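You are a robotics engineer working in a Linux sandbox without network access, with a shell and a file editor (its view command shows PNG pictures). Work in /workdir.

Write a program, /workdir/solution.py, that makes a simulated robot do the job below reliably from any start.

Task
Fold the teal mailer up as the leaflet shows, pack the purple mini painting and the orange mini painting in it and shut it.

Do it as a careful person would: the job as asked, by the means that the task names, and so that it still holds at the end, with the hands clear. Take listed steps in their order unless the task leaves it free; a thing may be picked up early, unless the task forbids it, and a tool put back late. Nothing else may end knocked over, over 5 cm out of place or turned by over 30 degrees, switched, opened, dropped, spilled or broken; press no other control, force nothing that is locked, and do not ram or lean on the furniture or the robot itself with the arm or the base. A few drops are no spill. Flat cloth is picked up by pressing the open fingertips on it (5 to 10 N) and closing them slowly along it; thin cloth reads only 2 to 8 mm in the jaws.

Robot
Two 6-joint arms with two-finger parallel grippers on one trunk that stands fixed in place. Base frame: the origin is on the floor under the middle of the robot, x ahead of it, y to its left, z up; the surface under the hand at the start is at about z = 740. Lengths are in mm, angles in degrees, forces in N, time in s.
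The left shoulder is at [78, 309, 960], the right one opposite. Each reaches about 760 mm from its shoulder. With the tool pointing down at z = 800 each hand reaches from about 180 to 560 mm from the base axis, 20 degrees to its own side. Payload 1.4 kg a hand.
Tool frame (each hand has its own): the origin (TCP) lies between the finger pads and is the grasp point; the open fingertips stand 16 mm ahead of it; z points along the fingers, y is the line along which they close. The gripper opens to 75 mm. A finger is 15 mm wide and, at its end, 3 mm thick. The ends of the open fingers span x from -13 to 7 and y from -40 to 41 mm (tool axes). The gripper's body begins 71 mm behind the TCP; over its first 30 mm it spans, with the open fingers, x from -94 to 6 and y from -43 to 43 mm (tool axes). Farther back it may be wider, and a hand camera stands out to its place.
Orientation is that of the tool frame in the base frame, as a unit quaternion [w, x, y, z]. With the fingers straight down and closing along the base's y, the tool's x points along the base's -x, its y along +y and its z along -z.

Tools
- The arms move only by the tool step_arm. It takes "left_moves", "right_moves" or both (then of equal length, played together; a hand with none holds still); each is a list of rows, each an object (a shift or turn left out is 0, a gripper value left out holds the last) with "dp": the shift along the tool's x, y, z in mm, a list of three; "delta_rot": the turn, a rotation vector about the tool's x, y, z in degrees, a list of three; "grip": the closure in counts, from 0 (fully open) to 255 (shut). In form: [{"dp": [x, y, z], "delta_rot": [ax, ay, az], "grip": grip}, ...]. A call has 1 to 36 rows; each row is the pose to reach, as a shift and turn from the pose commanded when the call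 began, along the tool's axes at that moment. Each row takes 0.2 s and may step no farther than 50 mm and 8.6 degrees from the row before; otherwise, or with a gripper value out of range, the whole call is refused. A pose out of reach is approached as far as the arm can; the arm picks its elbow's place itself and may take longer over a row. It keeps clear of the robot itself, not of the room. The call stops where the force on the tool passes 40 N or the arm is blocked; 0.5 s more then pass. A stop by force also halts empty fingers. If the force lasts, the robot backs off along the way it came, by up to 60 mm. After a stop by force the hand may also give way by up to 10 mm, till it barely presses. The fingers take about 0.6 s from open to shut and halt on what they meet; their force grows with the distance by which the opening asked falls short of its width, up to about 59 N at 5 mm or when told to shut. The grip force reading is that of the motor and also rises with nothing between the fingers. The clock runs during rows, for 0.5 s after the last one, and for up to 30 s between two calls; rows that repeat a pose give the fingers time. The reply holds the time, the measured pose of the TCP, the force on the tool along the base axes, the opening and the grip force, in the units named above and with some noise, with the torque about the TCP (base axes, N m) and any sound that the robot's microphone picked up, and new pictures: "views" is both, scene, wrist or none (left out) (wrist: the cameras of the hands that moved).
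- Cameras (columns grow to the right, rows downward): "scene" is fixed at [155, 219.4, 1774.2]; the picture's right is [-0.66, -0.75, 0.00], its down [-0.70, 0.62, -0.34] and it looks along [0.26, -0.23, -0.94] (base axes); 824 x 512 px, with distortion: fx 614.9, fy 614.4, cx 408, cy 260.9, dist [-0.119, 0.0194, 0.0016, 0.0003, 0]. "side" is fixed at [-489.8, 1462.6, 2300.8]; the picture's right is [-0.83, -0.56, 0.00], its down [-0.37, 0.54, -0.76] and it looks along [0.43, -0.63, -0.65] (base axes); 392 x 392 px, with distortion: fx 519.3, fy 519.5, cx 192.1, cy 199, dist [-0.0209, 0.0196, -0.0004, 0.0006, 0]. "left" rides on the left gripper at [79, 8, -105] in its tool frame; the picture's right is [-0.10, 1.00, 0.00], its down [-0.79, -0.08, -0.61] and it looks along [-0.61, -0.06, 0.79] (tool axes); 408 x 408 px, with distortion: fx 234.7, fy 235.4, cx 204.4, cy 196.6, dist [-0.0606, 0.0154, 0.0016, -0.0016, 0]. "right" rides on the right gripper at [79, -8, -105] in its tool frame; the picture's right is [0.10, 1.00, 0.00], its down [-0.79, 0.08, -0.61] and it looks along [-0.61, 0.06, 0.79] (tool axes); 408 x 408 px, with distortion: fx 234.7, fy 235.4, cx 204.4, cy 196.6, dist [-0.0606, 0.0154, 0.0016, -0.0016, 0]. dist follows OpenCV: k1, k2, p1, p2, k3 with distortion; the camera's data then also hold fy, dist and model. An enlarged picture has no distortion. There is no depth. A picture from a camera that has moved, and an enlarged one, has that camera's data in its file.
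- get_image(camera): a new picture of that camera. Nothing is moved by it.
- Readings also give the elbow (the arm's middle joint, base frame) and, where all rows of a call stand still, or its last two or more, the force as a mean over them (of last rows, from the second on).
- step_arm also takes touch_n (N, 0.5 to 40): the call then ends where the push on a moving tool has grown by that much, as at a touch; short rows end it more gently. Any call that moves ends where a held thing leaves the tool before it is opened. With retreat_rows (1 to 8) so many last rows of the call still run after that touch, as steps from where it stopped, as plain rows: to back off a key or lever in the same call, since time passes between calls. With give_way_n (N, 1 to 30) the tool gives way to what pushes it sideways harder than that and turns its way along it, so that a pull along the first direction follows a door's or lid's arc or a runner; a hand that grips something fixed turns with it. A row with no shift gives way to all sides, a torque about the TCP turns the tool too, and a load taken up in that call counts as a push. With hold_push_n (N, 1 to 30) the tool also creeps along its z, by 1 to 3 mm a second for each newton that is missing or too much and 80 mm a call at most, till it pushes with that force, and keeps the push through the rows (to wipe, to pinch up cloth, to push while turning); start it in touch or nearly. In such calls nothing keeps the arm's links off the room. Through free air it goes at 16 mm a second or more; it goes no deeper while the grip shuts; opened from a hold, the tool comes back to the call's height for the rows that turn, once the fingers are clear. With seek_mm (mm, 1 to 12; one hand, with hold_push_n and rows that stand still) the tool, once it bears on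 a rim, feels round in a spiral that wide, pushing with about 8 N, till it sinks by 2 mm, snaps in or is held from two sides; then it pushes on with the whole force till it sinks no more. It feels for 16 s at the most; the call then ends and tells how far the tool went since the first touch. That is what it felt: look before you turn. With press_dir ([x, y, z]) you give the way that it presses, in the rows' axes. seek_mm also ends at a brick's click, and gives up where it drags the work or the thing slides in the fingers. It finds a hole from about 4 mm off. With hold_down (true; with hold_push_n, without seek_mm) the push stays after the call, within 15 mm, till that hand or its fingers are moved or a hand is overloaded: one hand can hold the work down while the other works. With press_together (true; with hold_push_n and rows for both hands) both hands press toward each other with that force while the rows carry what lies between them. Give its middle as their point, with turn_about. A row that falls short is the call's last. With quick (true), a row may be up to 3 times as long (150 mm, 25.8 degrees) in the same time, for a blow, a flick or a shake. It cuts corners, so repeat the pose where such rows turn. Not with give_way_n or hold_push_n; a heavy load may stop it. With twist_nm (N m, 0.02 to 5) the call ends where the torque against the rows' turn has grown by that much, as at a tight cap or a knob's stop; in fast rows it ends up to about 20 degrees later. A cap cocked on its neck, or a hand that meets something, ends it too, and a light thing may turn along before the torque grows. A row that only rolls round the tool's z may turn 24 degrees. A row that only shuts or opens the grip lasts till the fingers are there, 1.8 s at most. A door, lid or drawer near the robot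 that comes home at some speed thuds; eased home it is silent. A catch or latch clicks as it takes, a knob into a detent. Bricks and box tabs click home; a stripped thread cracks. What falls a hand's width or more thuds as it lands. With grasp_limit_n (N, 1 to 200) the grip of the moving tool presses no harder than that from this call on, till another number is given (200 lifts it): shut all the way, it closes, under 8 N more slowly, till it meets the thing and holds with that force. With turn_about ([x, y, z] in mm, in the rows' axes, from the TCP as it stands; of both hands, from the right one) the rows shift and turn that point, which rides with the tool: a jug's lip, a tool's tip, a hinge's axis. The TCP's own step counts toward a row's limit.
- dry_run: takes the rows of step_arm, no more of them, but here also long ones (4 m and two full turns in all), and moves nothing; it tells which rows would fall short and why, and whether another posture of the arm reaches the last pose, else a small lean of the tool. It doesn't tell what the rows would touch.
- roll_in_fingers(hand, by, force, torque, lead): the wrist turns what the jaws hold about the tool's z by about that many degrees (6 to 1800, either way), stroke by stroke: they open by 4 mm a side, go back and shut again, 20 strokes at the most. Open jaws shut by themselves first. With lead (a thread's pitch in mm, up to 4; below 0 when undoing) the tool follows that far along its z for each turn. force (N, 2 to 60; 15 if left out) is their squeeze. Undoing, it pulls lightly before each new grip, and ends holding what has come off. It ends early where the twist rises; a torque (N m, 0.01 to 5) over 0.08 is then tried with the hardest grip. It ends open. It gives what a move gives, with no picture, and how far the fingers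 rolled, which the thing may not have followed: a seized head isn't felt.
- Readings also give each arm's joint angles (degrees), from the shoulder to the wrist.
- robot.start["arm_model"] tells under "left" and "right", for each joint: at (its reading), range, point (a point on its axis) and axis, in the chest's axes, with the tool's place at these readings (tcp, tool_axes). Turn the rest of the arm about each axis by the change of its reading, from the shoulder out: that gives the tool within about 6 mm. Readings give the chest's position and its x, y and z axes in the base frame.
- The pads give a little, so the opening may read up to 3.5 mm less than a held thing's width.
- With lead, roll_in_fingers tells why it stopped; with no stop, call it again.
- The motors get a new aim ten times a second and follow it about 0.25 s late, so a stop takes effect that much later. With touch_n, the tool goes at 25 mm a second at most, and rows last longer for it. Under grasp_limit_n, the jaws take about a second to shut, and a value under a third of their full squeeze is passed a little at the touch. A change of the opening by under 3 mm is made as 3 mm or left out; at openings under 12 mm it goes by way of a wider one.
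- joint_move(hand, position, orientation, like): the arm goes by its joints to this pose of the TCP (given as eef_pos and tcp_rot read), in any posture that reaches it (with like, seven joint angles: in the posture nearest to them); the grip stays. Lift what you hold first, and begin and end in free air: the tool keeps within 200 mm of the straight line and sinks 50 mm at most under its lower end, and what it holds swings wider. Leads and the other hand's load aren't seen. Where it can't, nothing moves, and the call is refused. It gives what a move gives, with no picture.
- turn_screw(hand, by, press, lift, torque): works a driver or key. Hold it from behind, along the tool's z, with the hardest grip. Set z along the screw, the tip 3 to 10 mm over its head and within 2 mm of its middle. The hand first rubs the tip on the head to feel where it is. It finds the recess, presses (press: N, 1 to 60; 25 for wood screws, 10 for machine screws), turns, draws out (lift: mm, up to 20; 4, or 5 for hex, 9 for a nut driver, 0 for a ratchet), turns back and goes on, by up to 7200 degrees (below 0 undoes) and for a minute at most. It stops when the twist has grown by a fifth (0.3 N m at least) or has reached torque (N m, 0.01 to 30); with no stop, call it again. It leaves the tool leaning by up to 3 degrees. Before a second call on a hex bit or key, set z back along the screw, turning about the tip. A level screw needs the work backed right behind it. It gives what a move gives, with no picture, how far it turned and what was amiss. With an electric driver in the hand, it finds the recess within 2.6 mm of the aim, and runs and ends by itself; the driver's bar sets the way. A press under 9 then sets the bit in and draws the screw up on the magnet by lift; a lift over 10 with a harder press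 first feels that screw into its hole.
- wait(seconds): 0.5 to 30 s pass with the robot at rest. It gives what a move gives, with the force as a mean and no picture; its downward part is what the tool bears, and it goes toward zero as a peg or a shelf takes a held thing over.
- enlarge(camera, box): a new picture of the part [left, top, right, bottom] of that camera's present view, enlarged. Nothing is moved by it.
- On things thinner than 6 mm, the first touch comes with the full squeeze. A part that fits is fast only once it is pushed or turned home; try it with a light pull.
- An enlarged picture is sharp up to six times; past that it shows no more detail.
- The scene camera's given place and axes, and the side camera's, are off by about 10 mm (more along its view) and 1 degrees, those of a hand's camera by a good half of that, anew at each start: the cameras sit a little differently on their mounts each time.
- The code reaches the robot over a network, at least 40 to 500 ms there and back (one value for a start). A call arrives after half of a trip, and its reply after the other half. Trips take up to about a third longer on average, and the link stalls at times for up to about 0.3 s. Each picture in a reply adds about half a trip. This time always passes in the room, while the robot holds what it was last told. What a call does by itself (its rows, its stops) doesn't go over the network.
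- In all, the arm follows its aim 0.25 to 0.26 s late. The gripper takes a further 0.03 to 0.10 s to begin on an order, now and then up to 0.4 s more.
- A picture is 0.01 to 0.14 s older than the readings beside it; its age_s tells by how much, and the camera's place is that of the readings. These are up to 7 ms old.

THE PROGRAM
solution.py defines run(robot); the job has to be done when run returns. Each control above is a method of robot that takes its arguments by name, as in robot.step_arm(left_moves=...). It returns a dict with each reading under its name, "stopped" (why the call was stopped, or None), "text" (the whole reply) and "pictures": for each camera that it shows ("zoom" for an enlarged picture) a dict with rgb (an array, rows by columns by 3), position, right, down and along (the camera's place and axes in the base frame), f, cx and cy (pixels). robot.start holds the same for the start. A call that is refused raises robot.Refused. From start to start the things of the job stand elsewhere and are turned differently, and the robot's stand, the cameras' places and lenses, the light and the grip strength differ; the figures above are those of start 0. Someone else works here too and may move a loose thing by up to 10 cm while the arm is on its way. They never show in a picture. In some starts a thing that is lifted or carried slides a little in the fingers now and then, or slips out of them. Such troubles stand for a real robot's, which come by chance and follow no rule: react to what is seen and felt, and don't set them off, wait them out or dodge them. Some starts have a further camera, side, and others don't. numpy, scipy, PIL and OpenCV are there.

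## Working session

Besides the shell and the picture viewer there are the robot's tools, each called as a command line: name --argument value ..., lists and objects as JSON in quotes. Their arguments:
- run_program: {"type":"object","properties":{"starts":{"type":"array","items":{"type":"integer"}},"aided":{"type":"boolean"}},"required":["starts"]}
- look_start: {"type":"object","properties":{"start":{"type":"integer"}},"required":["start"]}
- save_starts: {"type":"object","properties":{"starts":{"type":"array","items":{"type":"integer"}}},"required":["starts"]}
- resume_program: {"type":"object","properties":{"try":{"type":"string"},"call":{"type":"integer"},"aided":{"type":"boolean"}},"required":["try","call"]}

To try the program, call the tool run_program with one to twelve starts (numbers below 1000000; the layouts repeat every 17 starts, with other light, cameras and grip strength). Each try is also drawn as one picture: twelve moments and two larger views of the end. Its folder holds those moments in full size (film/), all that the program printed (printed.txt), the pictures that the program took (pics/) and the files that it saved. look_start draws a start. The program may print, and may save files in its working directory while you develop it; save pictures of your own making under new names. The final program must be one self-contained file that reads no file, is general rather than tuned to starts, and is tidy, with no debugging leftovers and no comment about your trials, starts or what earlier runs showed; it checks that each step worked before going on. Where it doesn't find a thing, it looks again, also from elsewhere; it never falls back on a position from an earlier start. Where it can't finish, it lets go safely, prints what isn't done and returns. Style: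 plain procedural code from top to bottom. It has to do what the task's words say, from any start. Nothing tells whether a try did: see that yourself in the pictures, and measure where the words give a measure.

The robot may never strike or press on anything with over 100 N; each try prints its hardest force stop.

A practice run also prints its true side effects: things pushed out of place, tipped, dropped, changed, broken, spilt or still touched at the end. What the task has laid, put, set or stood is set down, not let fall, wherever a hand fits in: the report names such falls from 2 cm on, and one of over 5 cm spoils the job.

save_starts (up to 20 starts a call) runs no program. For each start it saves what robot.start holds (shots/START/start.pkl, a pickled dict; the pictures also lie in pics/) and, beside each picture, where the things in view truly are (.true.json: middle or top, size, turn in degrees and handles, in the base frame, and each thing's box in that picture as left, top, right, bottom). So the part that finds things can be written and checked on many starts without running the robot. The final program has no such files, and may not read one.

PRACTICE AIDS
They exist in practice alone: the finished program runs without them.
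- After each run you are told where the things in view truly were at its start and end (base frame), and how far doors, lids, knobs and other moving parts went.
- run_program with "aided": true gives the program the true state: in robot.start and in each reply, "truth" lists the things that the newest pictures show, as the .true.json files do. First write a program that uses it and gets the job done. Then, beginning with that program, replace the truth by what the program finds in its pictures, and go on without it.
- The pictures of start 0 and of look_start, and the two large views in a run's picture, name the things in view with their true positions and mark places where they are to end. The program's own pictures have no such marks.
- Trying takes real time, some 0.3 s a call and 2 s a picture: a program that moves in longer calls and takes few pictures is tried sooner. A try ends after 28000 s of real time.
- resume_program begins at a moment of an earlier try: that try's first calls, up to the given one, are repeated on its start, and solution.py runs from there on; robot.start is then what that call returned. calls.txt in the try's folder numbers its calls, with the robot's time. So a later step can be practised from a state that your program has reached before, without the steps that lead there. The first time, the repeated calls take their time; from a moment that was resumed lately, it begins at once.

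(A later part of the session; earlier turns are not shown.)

```bash
cd /workdir/dev; ls; wc -l src/*; cat src/10_head.py src/20_arm.py
```

```text
b.sh
cal.py
cal11.pkl
cal2.py
cal3.py
cal8.pkl
chk.py
clr.py
d1.py
d2.py
d3.py
d4.py
d5.py
d6.py
dp.py
e1.py
e10.py
e2.py
e3.py
e4.py
e5.py
e6.py
e7.py
e8.py
e9.py
fake.py
fk.py
fk2.py
g1.py
g2.py
g3.py
g4.py
hand.py
hook.py
kin.py
lib0.py
log0.pkl
mk.py
mont.py
o1.py
o2.py
o3.py
o4.py
o5.py
o5b.py
o6.py
o7.py
o8.py
o9.py
opt.py
plot.py
pnp.pkl
pnp.py
rect.py
res.py
src
stiff.py
stiff2.py
sub.py
t1.py
t2.py
t_loop.py
top.py
wd.py
x1.py
x2.py
x3.py
   74 src/10_head.py
  329 src/20_arm.py
   91 src/30_model.py
  328 src/40_vision.py
  161 src/50_handle.py
  442 src/60_fold.py
  108 src/70_lid.py
   30 src/90_main.py
 1563 total
"""Fold the teal mailer, pack the two mini paintings and shut it.

Lengths are in mm, angles in degrees, forces in N. The mailer's frame has its
origin on the table under the middle of the base panel, X to the right wall,
Y to the lid and Z up.
"""
import itertools
import re

import cv2
import numpy as np
from scipy.optimize import least_squares
from scipy.spatial import cKDTree
from scipy.spatial.distance import cdist
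from scipy.spatial.transform import Rotation

S = {}  # what is known about the arms and the things, filled in by run()
SIDE = {"left": 1, "right": -1}
OTHER = {"left": "right", "right": "left"}
TABLE = 740.0


class Trouble(Exception):
    """A step could not be done or did not have its effect."""


# ---------------------------------------------------------------- geometry

def vec(*values):
    return np.array(values, float)


UP = vec(0, 0, 1)


def unit(v):
    return np.asarray(v, float) / np.linalg.norm(v)


def sin(degrees):
    return np.sin(np.radians(degrees))


def cos(degrees):
    return np.cos(np.radians(degrees))


def wrap(degrees):
    return (degrees + 180) % 360 - 180


def rot(vector):
    """Rotation matrix of a rotation vector in degrees."""
    return cv2.Rodrigues(np.radians(np.asarray(vector, float)))[0]


def rotvec(matrix):
    return np.degrees(Rotation.from_matrix(matrix).as_rotvec())


def tool_axes(z, y):
    """Orientation with the fingers along z that closes as nearly along y as it can."""
    z = unit(z)
    y = unit(y - z * (z @ y))
    return np.column_stack([np.cross(y, z), y, z])


def leaning(toward, degrees):
    """Direction of the fingers when the wrist leans that far toward a level direction."""
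    return -UP * cos(degrees) - unit(toward) * sin(degrees)


DOWN = tool_axes(-UP, vec(0, 1, 0))

# ---------------------------------------------------------------- the arms

WRIST_TO_TCP = vec(44.05, 0, 166.25)
FLANGE = vec([0, 0, 1], [0, 1, 0], [-1, 0, 0])
TIP = vec(2, 0, 16)  # end of the shut fingers, in the tool frame
STIFFNESS = np.radians([80, 80, 80, 10, 10, 10])  # N m for each degree of lag
FRICTION = vec(.25, .85, .58, .52, .57, .38)  # lag at which a joint starts to move
FLEX = vec(.04, .04, .04, .4, .4, .4)  # degrees for each N m, unseen by the motors
PLAY = vec(.19, .05, .04, .07, .06, .06)
SHUT, OPEN = 0.0, 75.0
GRIP = 20
FINGER_BALLS = vec((2, 1, 12, 6), (-5, 3, -2, 12), (-5, 5, -20, 13), (-28, 5, -22, 13), (-5, 10, -42, 14),
                   (-32, 10, -42, 15), (-58, 10, -45, 15), (-84, 10, -54, 14))
BODY_BALLS = vec(*[(x, y, -70, 19) for x in (-82, -57, -31, -6) for y in (-29, 0, 29)],
                 *[(-44, 0, z, 33) for z in (-105, -135, -165)], *[(x, 0, -119, 12) for x in (5, 28, 50)], (85, 0, -118, 26))


def arm_pose(hand, q):
    """TCP, orientation, and the joints' axes and places for six joint angles."""
    swing = rot([0, 0, q[0]])
    base = vec(60, 300 * SIDE[hand], 960)
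    upper, fore, link = (swing @ rot([0, a, 0]) for a in np.cumsum(q[1:4]))
    shoulder = base + swing @ vec(20, 0, 0)
    elbow = shoulder + upper @ vec(0, 0, 264)
    pitch = elbow + fore @ vec(245, 0, 60)
    wrist = pitch + link @ vec(74.05, 0, 0)
    yawed = link @ rot([0, 0, q[4]])
    axes = yawed @ rot([q[5], 0, 0]) @ FLANGE
    joints = vec(UP, swing[:, 1], swing[:, 1], swing[:, 1], link[:, 2], yawed[:, 0])
    return wrist + axes @ WRIST_TO_TCP, axes, joints, vec(base, shoulder, elbow, pitch, wrist, wrist)


def arm_joints(hand, tcp, axes):
    """Joint angles for a pose, and how many degrees they stay within their ranges."""
    wrist = tcp - axes @ WRIST_TO_TCP - vec(60, 300 * SIDE[hand], 960)
    swing = np.arctan2(wrist[1], wrist[0])
    m = rot([0, 0, -np.degrees(swing)]) @ axes @ FLANGE.T
    pitch = np.arctan2(-m[2, 0], m[0, 0])
    r = np.hypot(*wrist[:2]) - 20 - 74.05 * np.cos(pitch)
    z = wrist[2] + 74.05 * np.sin(pitch)
    upper, fore = 264.0, np.hypot(245, 60)
    spare = upper + fore - np.hypot(r, z)
    d = min(np.hypot(r, z), upper + fore - .01)
    shoulder = np.arctan2(r, z) - np.arccos((upper ** 2 + d * d - fore ** 2) / (2 * upper * d))
    elbow = np.pi - np.arccos((upper ** 2 + fore ** 2 - d * d) / (2 * upper * fore)) - np.arctan2(245, 60)
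    q = np.degrees([swing, shoulder, elbow, pitch - shoulder - elbow,
                    np.arcsin(np.clip(m[1, 0], -1, 1)), np.arctan2(-m[1, 2], m[1, 1])])
    return q, min(88 - abs(q[3]), 88 - abs(q[4]), 118 - abs(q[5]), 85 - q[2], q[2] + 70, spare - 2)


def weight_torque(hand, q):
    _, axes, joints, at = arm_pose(hand, q)
    masses = [(1.4, (at[1] + at[2]) / 2, 2), (1.0, (at[2] + at[3]) / 2, 3), (.45, (at[3] + at[4]) / 2, 4),
              (.4, at[4] + axes @ vec(0, 0, 25), 5), (.7, at[4] + axes @ vec(2, 0, 85), 6)]
    torque = np.zeros(6)
    for kg, centre, carried_by in masses:
        lever = (centre - at[:carried_by]) / 1000
        torque[:carried_by] += (joints[:carried_by] * np.cross(lever, -9.81 * kg * UP)).sum(1)
    return torque


def lever_arms(hand, q, tip):
    """Joint torques (rows) for unit forces (columns) at a point of the tool."""
    tcp, axes, joints, at = arm_pose(hand, q)
    return np.cross(joints, tcp + axes @ tip - at) / 1000


def give(hand, q, lead, load):
    """How far the links stand from the motors' readings, apart from the zero offsets."""
    return FLEX * (weight_torque(hand, q) - load) - PLAY * lead / FRICTION


def read_pose(hand):
    reply = S["reply"]
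    w, x, y, z = reply[hand + "_tcp_rot"]
    return vec(*reply[hand + "_eef_pos"]), Rotation.from_quat([x, y, z, w]).as_matrix()


def read_joints(hand):
    """The links' angles as well as they are known, without the zero offsets."""
    arm = S[hand]
    q = arm_joints(hand, *read_pose(hand))[0]
    return q + give(hand, q, arm["lead"], lever_arms(hand, q, arm["tip"]) @ arm["push"])


def true_pose(hand):
    return arm_pose(hand, read_joints(hand) + S[hand]["zero"])[:2]


def true_tip(hand):
    tcp, axes = true_pose(hand)
    return tcp + axes @ S[hand]["tip"]


def opening(hand):
    return S["reply"][hand + "_opening"]


def take_over(hand):
    """Start planning afresh from where the arm stands."""
    arm = S[hand]
    arm.update(command=read_pose(hand), lead=np.zeros(6), trim=np.zeros(6), push=np.zeros(3))
    arm["pose"] = true_pose(hand)


def way(point, axes, width=None, push=(0, 0, 0), tip=TIP):
    """A waypoint: where a point of the tool is to be, and the force that it is to exert."""
    return dict(point=vec(*point), axes=axes, width=width, push=vec(*push), tip=tip)


def raised(waypoint, height):
    """The waypoint higher up, without its push."""
    return dict(waypoint, point=waypoint["point"] + height * UP, push=np.zeros(3))


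def beam_gap(hand, q, width):
    """How far the hand and its wrist stay from the beam that carries the arms."""
    tcp, axes, _, joints = arm_pose(hand, q)
    jaw = 22 + width / 2
    parts = vec((85, 0, -118), (-44, 0, -100), (-80, -30, -70), (-80, 30, -70), (0, jaw, -50), (0, -jaw, -50))
    beyond = np.vstack([joints[3:5], tcp + parts @ axes.T])[:, ::2] - (159, 852)
    distance = np.linalg.norm(np.maximum(beyond, 0), axis=1) + np.minimum(beyond.max(1), 0)
    return (distance - (49, 38, 23, 37, 30, 30, 24, 24)).min()


def margin(hand, waypoint):
    """About how many degrees the command for a waypoint stays within what the arm may do."""
    q, spare = arm_joints(hand, waypoint["point"] - waypoint["axes"] @ waypoint["tip"], waypoint["axes"])
    if spare < 0:
        return spare
    q = q - S[hand]["zero"] + lever_arms(hand, q, waypoint["tip"]) @ waypoint["push"] * (1 / STIFFNESS + FLEX)
    width = OPEN if waypoint["width"] is None else waypoint["width"]
    return min(arm_joints(hand, *arm_pose(hand, q)[:2])[1], beam_gap(hand, q, width) / 3)


def motor_aim(hand, tcp, axes, push, tip):
    """Joint command that gets the tool to a true pose against friction, flex and a load."""
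    arm = S[hand]
    q = arm_joints(hand, tcp, axes)[0]
    arm["lead"] = np.clip(arm["lead"] + 6 * (q - arm_joints(hand, *arm["pose"])[0]), -FRICTION, FRICTION)
    arm.update(pose=(tcp, axes), push=push, tip=tip)
    load = lever_arms(hand, q, tip) @ push
    return q - arm["zero"] - give(hand, q, arm["lead"], load) + arm["lead"] + arm["trim"] + load / STIFFNESS


def send(rows, **options):
    """Play lists of (joint command, opening), one for each hand that moves.

    Card that comes away from a finger pad ends a call early; the rest is then played on.
    """
    done, total = 0, len(next(iter(rows.values())))
    for _ in range(total // 30 + 8):
        steps = {}
        for hand, own in rows.items():
            start, start_axes = S[hand]["command"]
            poses = [arm_pose(hand, q)[:2] for q, _ in own[done:done + 33]]
            steps[hand] = vec(*[np.r_[start_axes.T @ (tcp - start), rotvec(start_axes.T @ axes)] for tcp, axes in poses])
            S[hand]["command"] = poses[-1]
        extra = int(max(max(np.linalg.norm(own[0, :3]) / 48, np.linalg.norm(own[0, 3:]) / 8.4) for own in steps.values()))
        moves = {}
        for hand, own in steps.items():
            eased = [own[0] * (k + 1) / (extra + 1) for k in range(extra)] + list(own)
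            moves[hand + "_moves"] = [dict(dp=step[:3].tolist(), delta_rot=step[3:].tolist()) for step in eased]
            for row, (_, width) in zip(moves[hand + "_moves"][extra:], rows[hand][done:]):
                if width is not None:
                    row["grip"] = int(np.clip(round(255 * (1 - width / OPEN)), 0, 255))
        reply = S["reply"] = S["robot"].step_arm(**moves, **options)
        S["clicks"] += "".join(re.findall("heard:.*", reply["text"])).count("click")
        if reply["stopped"] and "left the tool" in reply["text"]:
            done = min(total - 1, done + max(0, int(re.search(r"in row (\d+)", reply["text"])[1]) - 1 - extra))
            for hand in rows:
                S[hand]["command"] = read_pose(hand)
        elif reply["stopped"] or "out of reach" in reply["text"]:
            raise Trouble("a move was cut short: %s" % (reply["stopped"] or "out of reach"))
        else:
            done += 33
            if done >= total:
                return
    raise Trouble("a move was cut short again and again")


def move(paths, step=22, turn=5, dwell=0, **options):
    """Take each hand in paths along straight lines through its waypoints, all in step."""
    for hand, path in paths.items():
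        if min(arm_joints(hand, w["point"] - w["axes"] @ w["tip"], w["axes"])[1] for w in path) < 0:
            raise Trouble("the %s arm can't reach a waypoint" % hand)
    rows = {hand: [] for hand in paths}
    for index in range(max(map(len, paths.values()))):
        legs, count = {}, 1
        for hand, path in paths.items():
            goal = path[min(index, len(path) - 1)]
            tcp, axes = S[hand]["pose"]
            point, push = tcp + axes @ goal["tip"], S[hand]["push"]
            shift, twist, more = goal["point"] - point, rotvec(axes.T @ goal["axes"]), goal["push"] - push
            legs[hand] = point, axes, push, shift, twist, more, goal
            count = max(count, np.linalg.norm(shift) / step, np.linalg.norm(twist) / turn, np.linalg.norm(more) / 1.5)
        for part in np.linspace(0, 1, int(np.ceil(count)) + 1)[1:]:
            for hand, (point, axes, push, shift, twist, more, goal) in legs.items():
                now = axes @ rot(twist * part)
                q = motor_aim(hand, point + shift * part - now @ goal["tip"], now, push + more * part, goal["tip"])
                rows[hand].append((q, goal["width"]))
    send({hand: own + own[-1:] * dwell for hand, own in rows.items()}, **options)


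def settle(*hands):
    """Nudge free hands the rest of the way that joint friction kept them from."""
    for _ in range(3):
        rows = {}
        for hand in hands:
            arm = S[hand]
            tcp, axes = arm["pose"]
            if np.linalg.norm(true_tip(hand) - tcp - axes @ arm["tip"]) < .9:
                continue
            error = arm_joints(hand, tcp, axes)[0] - read_joints(hand) - arm["zero"]
            lag = error + arm["lead"] + arm["trim"]
            sign = np.sign(error)
            lead = np.where(abs(error) > .07, sign * np.maximum(sign * lag, .75 * FRICTION), lag - error)
            arm["lead"] = np.clip(lead, -FRICTION, FRICTION)
            arm["trim"] = np.clip(lead - arm["lead"], -FRICTION, FRICTION)
            rows[hand] = [(motor_aim(hand, tcp, axes, arm["push"], arm["tip"]), None)]
        if not rows:
            return
        send(rows)


def here(hand, shift=(0, 0, 0), width=None, push=(0, 0, 0)):
    """The hand's present waypoint, shifted."""
    tcp, axes = S[hand]["pose"]
    tip = S[hand]["tip"]
    return way(tcp + axes @ tip + shift, axes, width, push, tip)


def eased(hand):
    """A waypoint where the hand has truly got to, with no push."""
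    return dict(here(hand), point=true_tip(hand))


def catch_up(points, share=(1, 1, 1), most=25):
    """Aim farther and farther beyond given points, till fingertips that are held back get there."""
    for _ in range(4):
        lags = {hand: (point - true_tip(hand)) * share for hand, point in points.items()}
        if max(map(np.linalg.norm, lags.values())) < 1.5:
            return
        paths = {hand: [here(hand, .8 * lag, push=S[hand]["push"])] for hand, lag in lags.items()}
        if max(np.linalg.norm(paths[hand][0]["point"] - point) for hand, point in points.items()) > most:
            return
        move(paths, step=4)


def swing_path(hand, start, goal):
    """Waypoints from start to goal by way of the joints, so that no joint passes its end, without dipping."""
    first, last = (arm_joints(hand, w["point"] - w["axes"] @ w["tip"], w["axes"])[0] for w in (start, goal))
    height = (start["point"] + start["axes"] @ (goal["tip"] - start["tip"]))[2]
    path = []
    for part in np.linspace(0, 1, 3 + int(np.abs(last - first).max() / 8))[1:]:
        tcp, axes = arm_pose(hand, first + (last - first) * part)[:2]
        point = tcp + axes @ goal["tip"]
        point[2] = max(point[2], min(TABLE + 200, height + (goal["point"][2] - height) * part))
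        path.append(dict(goal, point=point, axes=axes))
    return path


def hand_balls(hand, waypoint, width):
    """Centres and radii of balls that cover a hand and its forearm."""
    tcp = waypoint["point"] - waypoint["axes"] @ waypoint["tip"]
    _, _, spindles, joints = arm_pose(hand, arm_joints(hand, tcp, waypoint["axes"])[0])
    balls = np.vstack([(FINGER_BALLS + (0, width / 2, 0, 0)) * (1, side, 1, 1) for side in (1, -1)] + [BODY_BALLS])
    links = np.vstack([np.linspace(joints[4], joints[3], 3), np.linspace(joints[3], joints[2], 8), joints[4] + 64 * spindles[4]])
    return np.vstack([tcp + balls[:, :3] @ waypoint["axes"].T, links]), np.r_[balls[:, 3], np.full(len(links), 44)]


def route(hand, start, goal):
    """The shortest of a few ways that keeps clear of the mailer, the table and the other arm, and what room it lacks."""
    card = cKDTree(mailer_points())
    others, sizes = hand_balls(OTHER[hand], here(OTHER[hand]), opening(OTHER[hand]))
    widths = {opening(hand), opening(hand) if goal["width"] is None else goal["width"]}

    def room(waypoint):
        gaps = [(5 * margin(hand, waypoint) + 10, (card.query(centres)[0] - radii).min(), (centres[:, 2] - radii).min() - TABLE,
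                 (cdist(centres, others) - 1.6 * (sizes + radii[:, None])).min())
                for centres, radii in (hand_balls(hand, waypoint, width) for width in widths)]
        return np.min(gaps, 0)

    def lack(path, needed):
        return max(0, (needed - vec(*map(room, path))).max())

    def detours(end, needed):
        """Straight ways out from one end, with their lengths and what room they lack."""
        shifts = [vec(-back, out * SIDE[hand], up) for up in (0, 40, 90, 140) for out in (0, 70, 140) for back in (0, 60)]
        for shift in shifts + [-distance * end["axes"][:, 2] for distance in (50, 100)]:
            steps = [dict(end, point=end["point"] + shift * part) for part in (.25, .5, .75, 1)]
            yield np.linalg.norm(shift), lack(steps, needed), steps[-1]

    first, last = (np.minimum(room(end) - 1, 15) for end in (start, goal))
    direct, best = swing_path(hand, start, goal), (np.inf, [])
    if not lack(direct, np.minimum(first, last)):
        return 0, direct
    needed = np.r_[15, 15, 15, min(first[3], last[3])]
    pairs = itertools.product(detours(start, first), detours(goal, last))
    for (_, early, out), (_, late, back) in sorted(pairs, key=lambda p: p[0][0] + p[1][0] + 50 * (p[0][1] + p[1][1]))[:200]:
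        swing = [out] + swing_path(hand, out, back)
        best = min(best, (max(early, late, lack(swing, needed)), swing + [goal]), key=lambda option: option[0])
        if best[0] <= 0:
            break
    return best


def parking(hand):
    return way((290, 260 * SIDE[hand], 960), rot(-25 * SIDE[hand] * UP) @ rot([0, -5, 0]) @ DOWN, OPEN)


def travel(goals):
    """Take hands through free air to their goals, by way of their parking places if need be."""
    paths = {}
    for hand, goal in goals.items():
        lack, paths[hand] = route(hand, here(hand), goal)
        if lack > 8:
            stop = dict(parking(hand), width=None)
            legs = route(hand, here(hand), stop), route(hand, stop, goal)
            print('  LACK', hand, round(lack), round(legs[0][0]), round(legs[1][0]), __import__('sys')._getframe(1).f_code.co_name)
            if max(legs[0][0], legs[1][0]) < lack - 3:
                paths[hand] = legs[0][1] + legs[1][1]
    move(paths, step=36, turn=7, grasp_limit_n=200)


def park(*hands):
    travel({hand: parking(hand) for hand in hands})
```

```bash
cd /workdir/dev; cat src/30_model.py src/40_vision.py
```

```text
# ---------------------------------------------------------------- the mailer's shape

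def mirrored(half):
    """Outline from its right half."""
    return half + [(-x, y) for x, y in half[::-1] if x]


def make_panels():
    """For each panel: its parent, a point of its crease, the way it extends, and its flat outline."""
    panels = {
        "base": (None, (0, 0), (0, 0), mirrored([(88.2, -56.5), (88.2, 56.5)])),
        "front": ("base", (0, -56.5), (0, -1), mirrored(
            [(0, -108.5), (5.5, -109.9), (9.5, -113.9), (10.9, -119.3), (85.8, -119.3), (85.8, -56.5)])),
        "back": ("base", (0, 56.5), (0, 1), mirrored([(85.8, 56.5), (85.8, 119.4)])),
        "lid": ("back", (0, 119.4), (0, 1), mirrored([(77.8, 119.4), (77.8, 228.6)])),
        "flap": ("lid", (0, 228.6), (0, 1), mirrored(
            [(72.5, 228.6), (72.5, 262), (70.8, 270.6), (66, 278), (58.9, 282.7), (50.2, 284.3)])),
    }
    ear = [(85, 59.8), (133.6, 59.8), (137.6, 63.8), (137.6, 101.4), (112.3, 115.4), (85, 117.2)]
    for hand in SIDE:
        s = -SIDE[hand]
        sided = {
            "front ear": ("front", 85, [(x, -y) for x, y in ear]),
            "back ear": ("back", 85, ear),
            "outer": ("base", 88.2, [(88.2, -57.9), (151.7, -57.9), (151.7, 57.9), (88.2, 57.9)]),
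            "top": (hand + " outer", 151.2, [(151.7, -53.7), (158, -53.7), (158, 53.7), (151.7, 53.7)]),
            "inner": (hand + " top", 158, [(158, -53.7), (219.4, -50.8), (219.4, -40), (222.5, -38.3), (222.5, -20.3),
                                           (219.4, -18.5), (219.4, 18.5), (222.5, 20.3), (222.5, 38.3), (219.4, 40),
                                           (219.4, 50.8), (158, 53.7)]),
            "wing": ("lid", 77.3, [(77.8, 122.1), (85.9, 123.3), (95, 126.9), (104.1, 133.5), (113, 142.1),
                                   (122, 153.7), (130.9, 167.4), (130.9, 202.5), (77.8, 221.2)]),
        }
        for name, (parent, crease, outline) in sided.items():
            panels[hand + " " + name] = (parent, (s * crease, 0), (s, 0), [(s * x, y) for x, y in outline])
    return panels


PANELS = make_panels()
HALF = 1.5  # half the card's thickness


def edge_samples(outline):
    """Points along an outline in the card's middle plane, and their outward normals."""
    corners = vec(*outline)
    following = np.roll(corners, -1, 0)
    sense = np.sign((corners[:, 0] * following[:, 1] - corners[:, 1] * following[:, 0]).sum())
    points, normals = [], []
    for a, b in zip(corners, following):
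        length = np.linalg.norm(b - a)
        for along in np.linspace(2, length - 2, int(length / 4)) if length > 6 else []:
            points.append([*(a + (b - a) * along / length), HALF])
            normals.append(sense * vec(b[1] - a[1], a[0] - b[0], 0) / length)
    return vec(*points), vec(*normals)


EDGES = {name: edge_samples(panel[3]) for name, panel in PANELS.items()}


def panel_frames(place, folds):
    """Rotation and shift that take each panel from the flat blank to where it stands."""
    frames = {}
    for name, (parent, crease, outward, _) in PANELS.items():
        if parent is None:
            frames[name] = rot([0, 0, place[2]]), vec(place[0], place[1], TABLE)
            continue
        turn = rot(np.cross(vec(*outward, 0), UP) * folds.get(name, 0))
        pivot = vec(*crease, HALF)
        axes, shift = frames[parent]
        frames[name] = axes @ turn, shift + axes @ (pivot - turn @ pivot)
    return frames


def mailer_points():
    """Points all over the panels as they are known to stand."""
    clouds = [np.zeros((1, 3))]
    for name, (axes, shift) in panel_frames(S["place"], S["folds"]).items() if S["folds"] else ():
        rim = EDGES[name][0]
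        clouds += [(rim + (rim.mean(0) - rim) * part) @ axes.T + shift for part in (0, .25, .5, .75)]
    return np.vstack(clouds)


def at(x, y, z):
    """A point of the mailer's frame in the base frame."""
    return vec(S["place"][0], S["place"][1], TABLE) + along(x, y, z)


def along(x, y, z):
    """A direction of the mailer's frame in the base frame."""
    return rot([0, 0, S["place"][2]]) @ vec(x, y, z)


# ---------------------------------------------------------------- seeing

def camera_of(picture):
    u, _, v = np.linalg.svd(np.column_stack([picture["right"], picture["down"], picture["along"]]))
    return dict(position=vec(*picture["position"]), axes=u @ v, rgb=picture["rgb"].astype(np.float32),
                focal=vec(picture["f"], picture.get("fy", picture["f"])), centre=vec(picture["cx"], picture["cy"]),
                dist=picture.get("dist", [0] * 5))


def shifted(camera, change):
    """The camera turned about and shifted along its own axes."""
    return dict(camera, axes=camera["axes"] @ rot(change[:3]), position=camera["position"] + camera["axes"] @ change[3:])


def mounted(camera, hand, zero, mount):
    """A hand's camera where it truly is, given the joints' zero offsets and the mount's error."""
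    tcp, axes = arm_pose(hand, camera["joints"] + zero)[:2]
    position, turn = camera["in_tool"]
    return shifted(dict(camera, position=tcp + axes @ position, axes=axes @ turn), mount)


def photo(name):
    """A new picture with the best known place of its camera."""
    camera = camera_of(S["robot"].get_image(camera=name)["pictures"][name])
    if name == "scene":
        return shifted(camera, S["scene error"])
    tcp, axes = read_pose(name)
    camera.update(joints=read_joints(name), in_tool=(axes.T @ (camera["position"] - tcp), axes.T @ camera["axes"]))
    return mounted(camera, name, S[name]["zero"], S[name]["mount"])


def project(camera, points):
    """Pixels of points; those behind or far beside the camera land well outside the picture."""
    local = (points - camera["position"]) @ camera["axes"]
    depth = np.maximum(local[..., 2], 5)
    x, y = local[..., 0] / depth, local[..., 1] / depth
    k1, k2, p1, p2 = camera["dist"][:4]
    r2 = np.minimum(x * x + y * y, 2)
    scale, xy = 1 + k1 * r2 + k2 * r2 * r2, np.clip(x * y, -1, 1)
    bent = np.stack([x * scale + 2 * p1 * xy + p2 * (r2 + 2 * np.minimum(x * x, 2)),
                     y * scale + 2 * p2 * xy + p1 * (r2 + 2 * np.minimum(y * y, 2))], -1)
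    return camera["centre"] + camera["focal"] * bent


def sample(image, pixels):
    pixels = pixels.astype(np.float32)
    return cv2.remap(image, pixels[..., 0], pixels[..., 1], cv2.INTER_LINEAR)


def tealness(rgb):
    return (rgb[..., 1] - rgb[..., 0]) / (rgb[..., 1] + rgb[..., 0] + 20)


def table_grid(centre, reach, cell, height=0):
    """Points of a level plane as a picture whose rows go along x and whose columns go along y."""
    steps = np.arange(-reach, reach + 1, cell)
    x, y = np.meshgrid(centre[0] + steps, centre[1] + steps, indexing="ij")
    return np.stack([x, y, np.full(x.shape, TABLE + height)], -1)


def silhouette(camera, frames):
    mask = np.zeros(camera["rgb"].shape[:2], np.uint8)
    for name, (axes, shift) in frames.items():
        corners = vec(*PANELS[name][3])
        steps = np.linspace(corners, np.roll(corners, -1, 0), 4, endpoint=False, axis=1).reshape(-1, 2)
        for z in (0, 2 * HALF):
            pixels = project(camera, np.c_[steps, np.full(len(steps), z)] @ axes.T + shift)
            cv2.fillPoly(mask, [np.round(pixels * 8).astype(np.int32)], 255, shift=3)
    return mask


def search_mailer(camera, place, folds, reach, turns):
    """The place within reach of a guess, and among the given turns, where the mailer's shape fits best."""
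    cell, size = 5, 300
    rgb = sample(camera["rgb"], project(camera, table_grid(place, size + reach, cell, 3)))
    seen = np.where(tealness(rgb) > .12, 1, np.where(rgb[..., 0] > 80, -1, 0)).astype(np.float32)
    above = dict(camera, rgb=np.zeros((400, 400)), axes=DOWN, focal=vec(1, 1) * .5 * (camera["position"][2] - TABLE),
                 centre=vec(200, 200) + .5 * (place[:2] - camera["position"][:2]) * (1, -1), dist=[0] * 5)
    pixels = project(above, table_grid(place, size, cell, 3))
    best = -np.inf, place
    for turn in turns:
        shape = sample(silhouette(above, panel_frames(place + (0, 0, turn), folds)), pixels) / np.float32(255)
        score = cv2.matchTemplate(seen, 1.5 * shape - .5 * cv2.dilate(shape, np.ones((9, 9))), cv2.TM_CCORR)
        i, j = np.unravel_index(score.argmax(), score.shape)
        best = max(best, (score[i, j] / shape.sum(), place + (i * cell - reach, j * cell - reach, turn)),
                   key=lambda pair: pair[0])
    return best


def match_outline(camera, place, folds, reach):
    """Find the mailer's rim against its background within reach pixels of where the model has it."""
    frames = panel_frames(place, folds)
    mask = silhouette(camera, frames)
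    offsets = np.arange(-reach - 6, reach + 6.1, .5)
    matches, expected = {}, 0
    for name, (axes, shift) in frames.items():
        points, normals = EDGES[name]

        def pixels_of(flat):
            return project(camera, flat @ axes.T + shift)

        middle = pixels_of(points)
        across = (pixels_of(points + np.cross(UP, normals)) - middle)[:, ::-1] * (1, -1)
        across /= np.linalg.norm(across, axis=1)[:, None] + 1e-9
        across *= np.sign(((pixels_of(points + normals) - middle) * across).sum(1))[:, None]
        points = points + np.sign(((pixels_of(points + UP) - middle) * across).sum(1))[:, None] * HALF * UP
        pixels = pixels_of(points)
        rim = (sample(mask, (pixels + 2 * across)[None])[0] < 60) & (sample(mask, (pixels - 2 * across)[None])[0] > 200)
        if not rim.any():
            continue
        points, pixels, across = points[rim], pixels[rim], across[rim]
        rgb = sample(camera["rgb"], pixels[:, None] + across[:, None] * offsets[None, :, None])
        teal, red = tealness(rgb), rgb[..., 0]
        plausible = (np.maximum(teal[:, :-24], teal[:, 6:-18]) > .12) & (teal[:, 18:-6] < .02) & (red[:, 18:-6] > 70)
        rise = red[:, 14:-10] - red[:, 10:-14]
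        peak = np.clip(np.where(plausible, rise, 0).argmax(1), 1, rise.shape[1] - 2)
        row = np.arange(len(peak))
        before, top, after = (rise[row, peak + k] for k in (-1, 0, 1))
        found = offsets[12 + peak] + np.clip(.25 * (before - after) / np.minimum(before - 2 * top + after, -1e-3), -.3, .3)
        good = plausible[row, peak] & (top > 15)
        expected += len(points)
        if good.any():
            matches[name] = points[good], (pixels + across * found[:, None])[good], across[good]
    return matches, expected


def misfit(camera, place, folds, matches):
    """Distance in pixels of each matched rim point from the model."""
    frames = panel_frames(place, folds)
    points = np.vstack([m[0] @ frames[name][0].T + frames[name][1] for name, m in matches.items()])
    found, across = (np.vstack([m[k] for m in matches.values()]) for k in (1, 2))
    return ((project(camera, points) - found) * across).sum(1)


def fit_outline(model, values, weights, reaches=(24, 14, 8, 4, 3)):
    """Adjust values till model(values) = (camera, place, folds) fits the picture.

    Returns the values, the matches, and the number and share of rim points that agree.
    """
    prior = vec(*values)
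    for reach in reaches:
        matches, expected = match_outline(*model(values), reach)
        if sum(len(m[0]) for m in matches.values()) < 15:
            return prior, {}, 0, 0
        values = least_squares(lambda v: np.r_[misfit(*model(v), matches), (v - prior) * weights], values,
                               loss="cauchy", f_scale=reach / 5, x_scale=1.0, max_nfev=12).x
    agree = (abs(misfit(*model(values), matches)) < 1).sum()
    return values, matches, agree, agree / expected


def fit_camera(camera, place):
    """Where a camera stands, judged by the flat blank at a given place."""
    rough = search_mailer(camera, place, {}, 60, range(-12, 13, 4))[1]
    turn = rot([0, 0, place[2] - rough[2]])
    camera = dict(camera, axes=turn @ camera["axes"],
                  position=turn @ (camera["position"] - vec(*rough[:2], 0)) + vec(*place[:2], 0))
    change, matches, agree, share = fit_outline(lambda v: (shifted(camera, v), place, {}), np.zeros(6), .02)
    return shifted(camera, change), matches, agree, share


def calibration_views(hand, count):
    """Safe poses, as unlike as can be, from which the hand's camera sees the blank."""
    random = np.random.default_rng(0)
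    views = []
    for _ in range(2500):
        point = vec(random.uniform(300, 480), SIDE[hand] * random.uniform(-60, 260), TABLE + random.uniform(70, 150))
        side = random.uniform(0, 360)
        axes = rot(vec(cos(side), sin(side), 0) * random.uniform(0, 50)) @ rot(UP * random.uniform(-90, 90)) @ DOWN
        lens, sight, wrist = point + axes @ vec(77, 0, -121), axes @ vec(-.61, 0, .79), point + axes @ vec(-46, 0, -182)
        if sight[2] > -.55 or lens[2] < TABLE + 140 or min(lens[0], wrist[0] - 40) < 220 or wrist[1] < -300:
            continue
        q, spare = arm_joints(hand, point - axes @ TIP, axes)
        off = np.linalg.norm(lens + sight * (TABLE - lens[2]) / sight[2] - at(0, 40, 0))
        if spare > 12:
            views.append((off, q, way(point, axes, OPEN)))
    views = sorted(views, key=lambda view: view[0])
    views = views[:max(3 * count, sum(view[0] < 110 for view in views))]
    chosen = views[:1]
    while len(chosen) < count:
        chosen.append(max(views, key=lambda view: min(np.linalg.norm((view[1] - c[1]) * (2, 1, 1, 1, 1.5, .7)) for c in chosen)))
    return [view[2] for view in sorted(chosen, key=lambda view: view[1][5])]


def calibrate():
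    """Find the joints' zero offsets and the cameras' mounts from pictures of the flat blank.

    Returns the pictures, or none if they don't agree, as when the blank was moved meanwhile.
    """
    shots = []
    for hand in SIDE:
        for view in calibration_views(hand, 9):
            travel({hand: view})
            camera = photo(hand)
            _, matches, agree, share = fit_camera(camera, S["place"])
            if agree > 100 and share > .45:
                shots.append((hand, camera, matches))
        park(hand)
    if min(sum(shot[0] == hand for shot in shots) for hand in SIDE) < 5:
        return []

    def errors(v):
        own = {"left": v[:12], "right": v[12:24]}
        return np.concatenate([misfit(mounted(camera, hand, own[hand][:6], own[hand][6:]), S["place"] + v[24:], {}, matches)
                               for hand, camera, matches in shots])

    weights = np.r_[np.tile([10, 10, 10, 2, 2, 2, 10, 10, 10, 1, 1, 1], 2), 0, 0, 0]
    v = least_squares(lambda v: np.r_[errors(v), v * weights], np.zeros(27), loss="soft_l1", f_scale=3, max_nfev=20).x
    if np.percentile(abs(errors(v)), 90) > 1.5:
        return []
    S["left"].update(zero=v[:6], mount=v[6:12])
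    S["right"].update(zero=v[12:18], mount=v[18:24])
    S["place"] = S["place"] + v[24:]
    for hand in SIDE:
        S[hand]["pose"] = true_pose(hand)
    return [mounted(camera, hand, S[hand]["zero"], S[hand]["mount"]) for hand, camera, _ in shots]


def overviews():
    """Pictures from all three cameras, with the hands parked."""
    park("left", "right")
    return [photo(name) for name in ("left", "right", "scene")]


def find_blank():
    """Find the flat blank anywhere on the table."""
    for _ in range(3):
        found = [(*search_mailer(camera, vec(380, 100, 0), {}, 300, range(-180, 180, 6)), camera) for camera in overviews()]
        score, S["place"], _ = max(found, key=lambda entry: entry[0])
        if score > .5:
            return
        travel({hand: way((330, 160 * SIDE[hand], 960), DOWN, OPEN) for hand in SIDE})
    raise Trouble("the flat mailer was not found")


def measure_table(cameras):
    """The table's near edge, its right edge, and how far ahead it is free."""
    cell = 5
    grid = table_grid((450, -50), 600, cell)
    xs, ys = grid[:, 0, 0], grid[0, :, 1]
    blank = np.zeros(grid.shape[:2], np.uint8)
    for name, (axes, shift) in panel_frames(S["place"], {}).items():
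        corners = np.pad(vec(*PANELS[name][3]), ((0, 0), (0, 1))) @ axes.T + shift
        cv2.fillPoly(blank, [np.int32((corners[:, 1::-1] - (ys[0], xs[0])) / cell)], 1)
    beside = cv2.dilate(blank, np.ones((13, 13))) > cv2.dilate(blank, np.ones((7, 7)))
    free = blank > 0
    for camera in cameras:
        rgb = sample(camera["rgb"], project(camera, grid))
        tint = np.log((rgb[..., ::2] + 5) / (rgb[..., 1:2] + 5))
        lit = (rgb[..., 0] > 80) & (tint[..., 1] < -.1) & (tint[..., 0] > -.05)
        if (lit & beside).sum() > 50:
            free |= lit & (np.linalg.norm(tint - np.median(tint[lit & beside], 0), axis=-1) < .09)
    free = cv2.morphologyEx(free.astype(np.uint8), cv2.MORPH_CLOSE, np.ones((5, 5)))
    free = cv2.morphologyEx(free, cv2.MORPH_OPEN, np.ones((5, 5))) > 0
    middle = free[:, (ys > -130) & (ys < 190)]
    near = xs[np.argmax(middle.mean(1) > .3)]
    far = xs[np.argmax(((middle.mean(1) < .75) & (xs > 560)) | (xs > 850))]
    right = ys[np.argmax(free[(xs > near + 60) & (xs < 560)].mean(0) > .25)]
    S["table"] = dict(near=near, far=far, right=right)


def fit_mailer(camera, loose):
    """Fit the mailer's place and the loose folds to a picture; True if that explains it."""
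    def model(v):
        return camera, v[:3], dict(S["folds"], **dict(zip(loose, v[3:])))

    start = np.r_[S["place"], [S["folds"].get(name, 0) for name in loose]]
    values, _, agree, share = fit_outline(model, start, np.r_[.1, .1, .2, np.full(len(loose), .05)])
    if agree < 40 or share < .3:
        return False
    _, S["place"], S["folds"] = model(values)
    return True


def locate(hand, loose=()):
    """Bring the mailer's place up to date from a hand's camera, looking from elsewhere if need be."""
    camera = photo(hand)
    if fit_mailer(camera, loose):
        return
    last = S["place"]
    for camera in [camera, photo("scene")]:
        S["place"] = search_mailer(camera, last, S["folds"], 120, range(-40, 41, 5))[1]
        if fit_mailer(camera, loose):
            return
    S["place"] = last
    raise Trouble("the mailer was not found")


# ---------------------------------------------------------------- the paintings

PAINTING = vec(102, 51, 18)
CORNERS = vec(*[(x, y, z) for x in (-.5, .5) for y in (-.5, .5) for z in (0, 1)]) * PAINTING


def paint_mask(rgb, colour):
    red, green, blue = np.moveaxis(cv2.GaussianBlur(rgb, (0, 0), .7) + 8, -1, 0)
    if colour == "purple":
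        return (blue > 1.13 * green) & (red > .98 * green) & (blue - green > 9)
    return (red > 1.36 * green) & (red > 1.7 * blue) & (red > 70)


def see_painting(camera, colour, height=0):
    """Place (x, y, turn) of a painting that lies at a height, and its misfit in mm; None if not in view."""
    mask = paint_mask(camera["rgb"], colour).astype(np.uint8)
    grid = table_grid((400, -60), 480, 3, height + PAINTING[2] / 2)
    pixels = project(camera, grid)
    flat = cv2.morphologyEx(sample(mask, pixels), cv2.MORPH_CLOSE, np.ones((7, 7)))
    flat[grid[..., 0] < S["table"]["near"] - 60] = 0
    count, labels, stats, _ = cv2.connectedComponentsWithStats(flat)
    if count < 2 or stats[1:, 4].max() < 200:
        return None
    blob = labels == 1 + stats[1:, 4].argmax()
    (x, y), (first, second), turn = cv2.minAreaRect(grid[blob][:, :2].astype(np.float32))
    region = np.zeros_like(mask)
    cv2.fillConvexPoly(region, cv2.convexHull(np.int32(pixels[cv2.dilate(blob.astype(np.uint8), np.ones((5, 5))) > 0])), 1)
    ways = np.array([(cos(a), sin(a)) for a in range(0, 360, 10)]).T
    extent = (np.argwhere(mask & region)[:, ::-1] @ ways).max(0)
    scale = np.linalg.norm(camera["position"] - (x, y, TABLE)) / camera["focal"][0]

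    def errors(v):
        corners = CORNERS @ rot([0, 0, v[2]]).T + (v[0], v[1], TABLE + height)
        return ((project(camera, corners) @ ways).max(0) - extent) * scale

    fit = least_squares(errors, [x, y, turn if first > second else turn + 90], loss="soft_l1", f_scale=1.5)
    return fit.x, np.sqrt(np.mean(errors(fit.x) ** 2))
```

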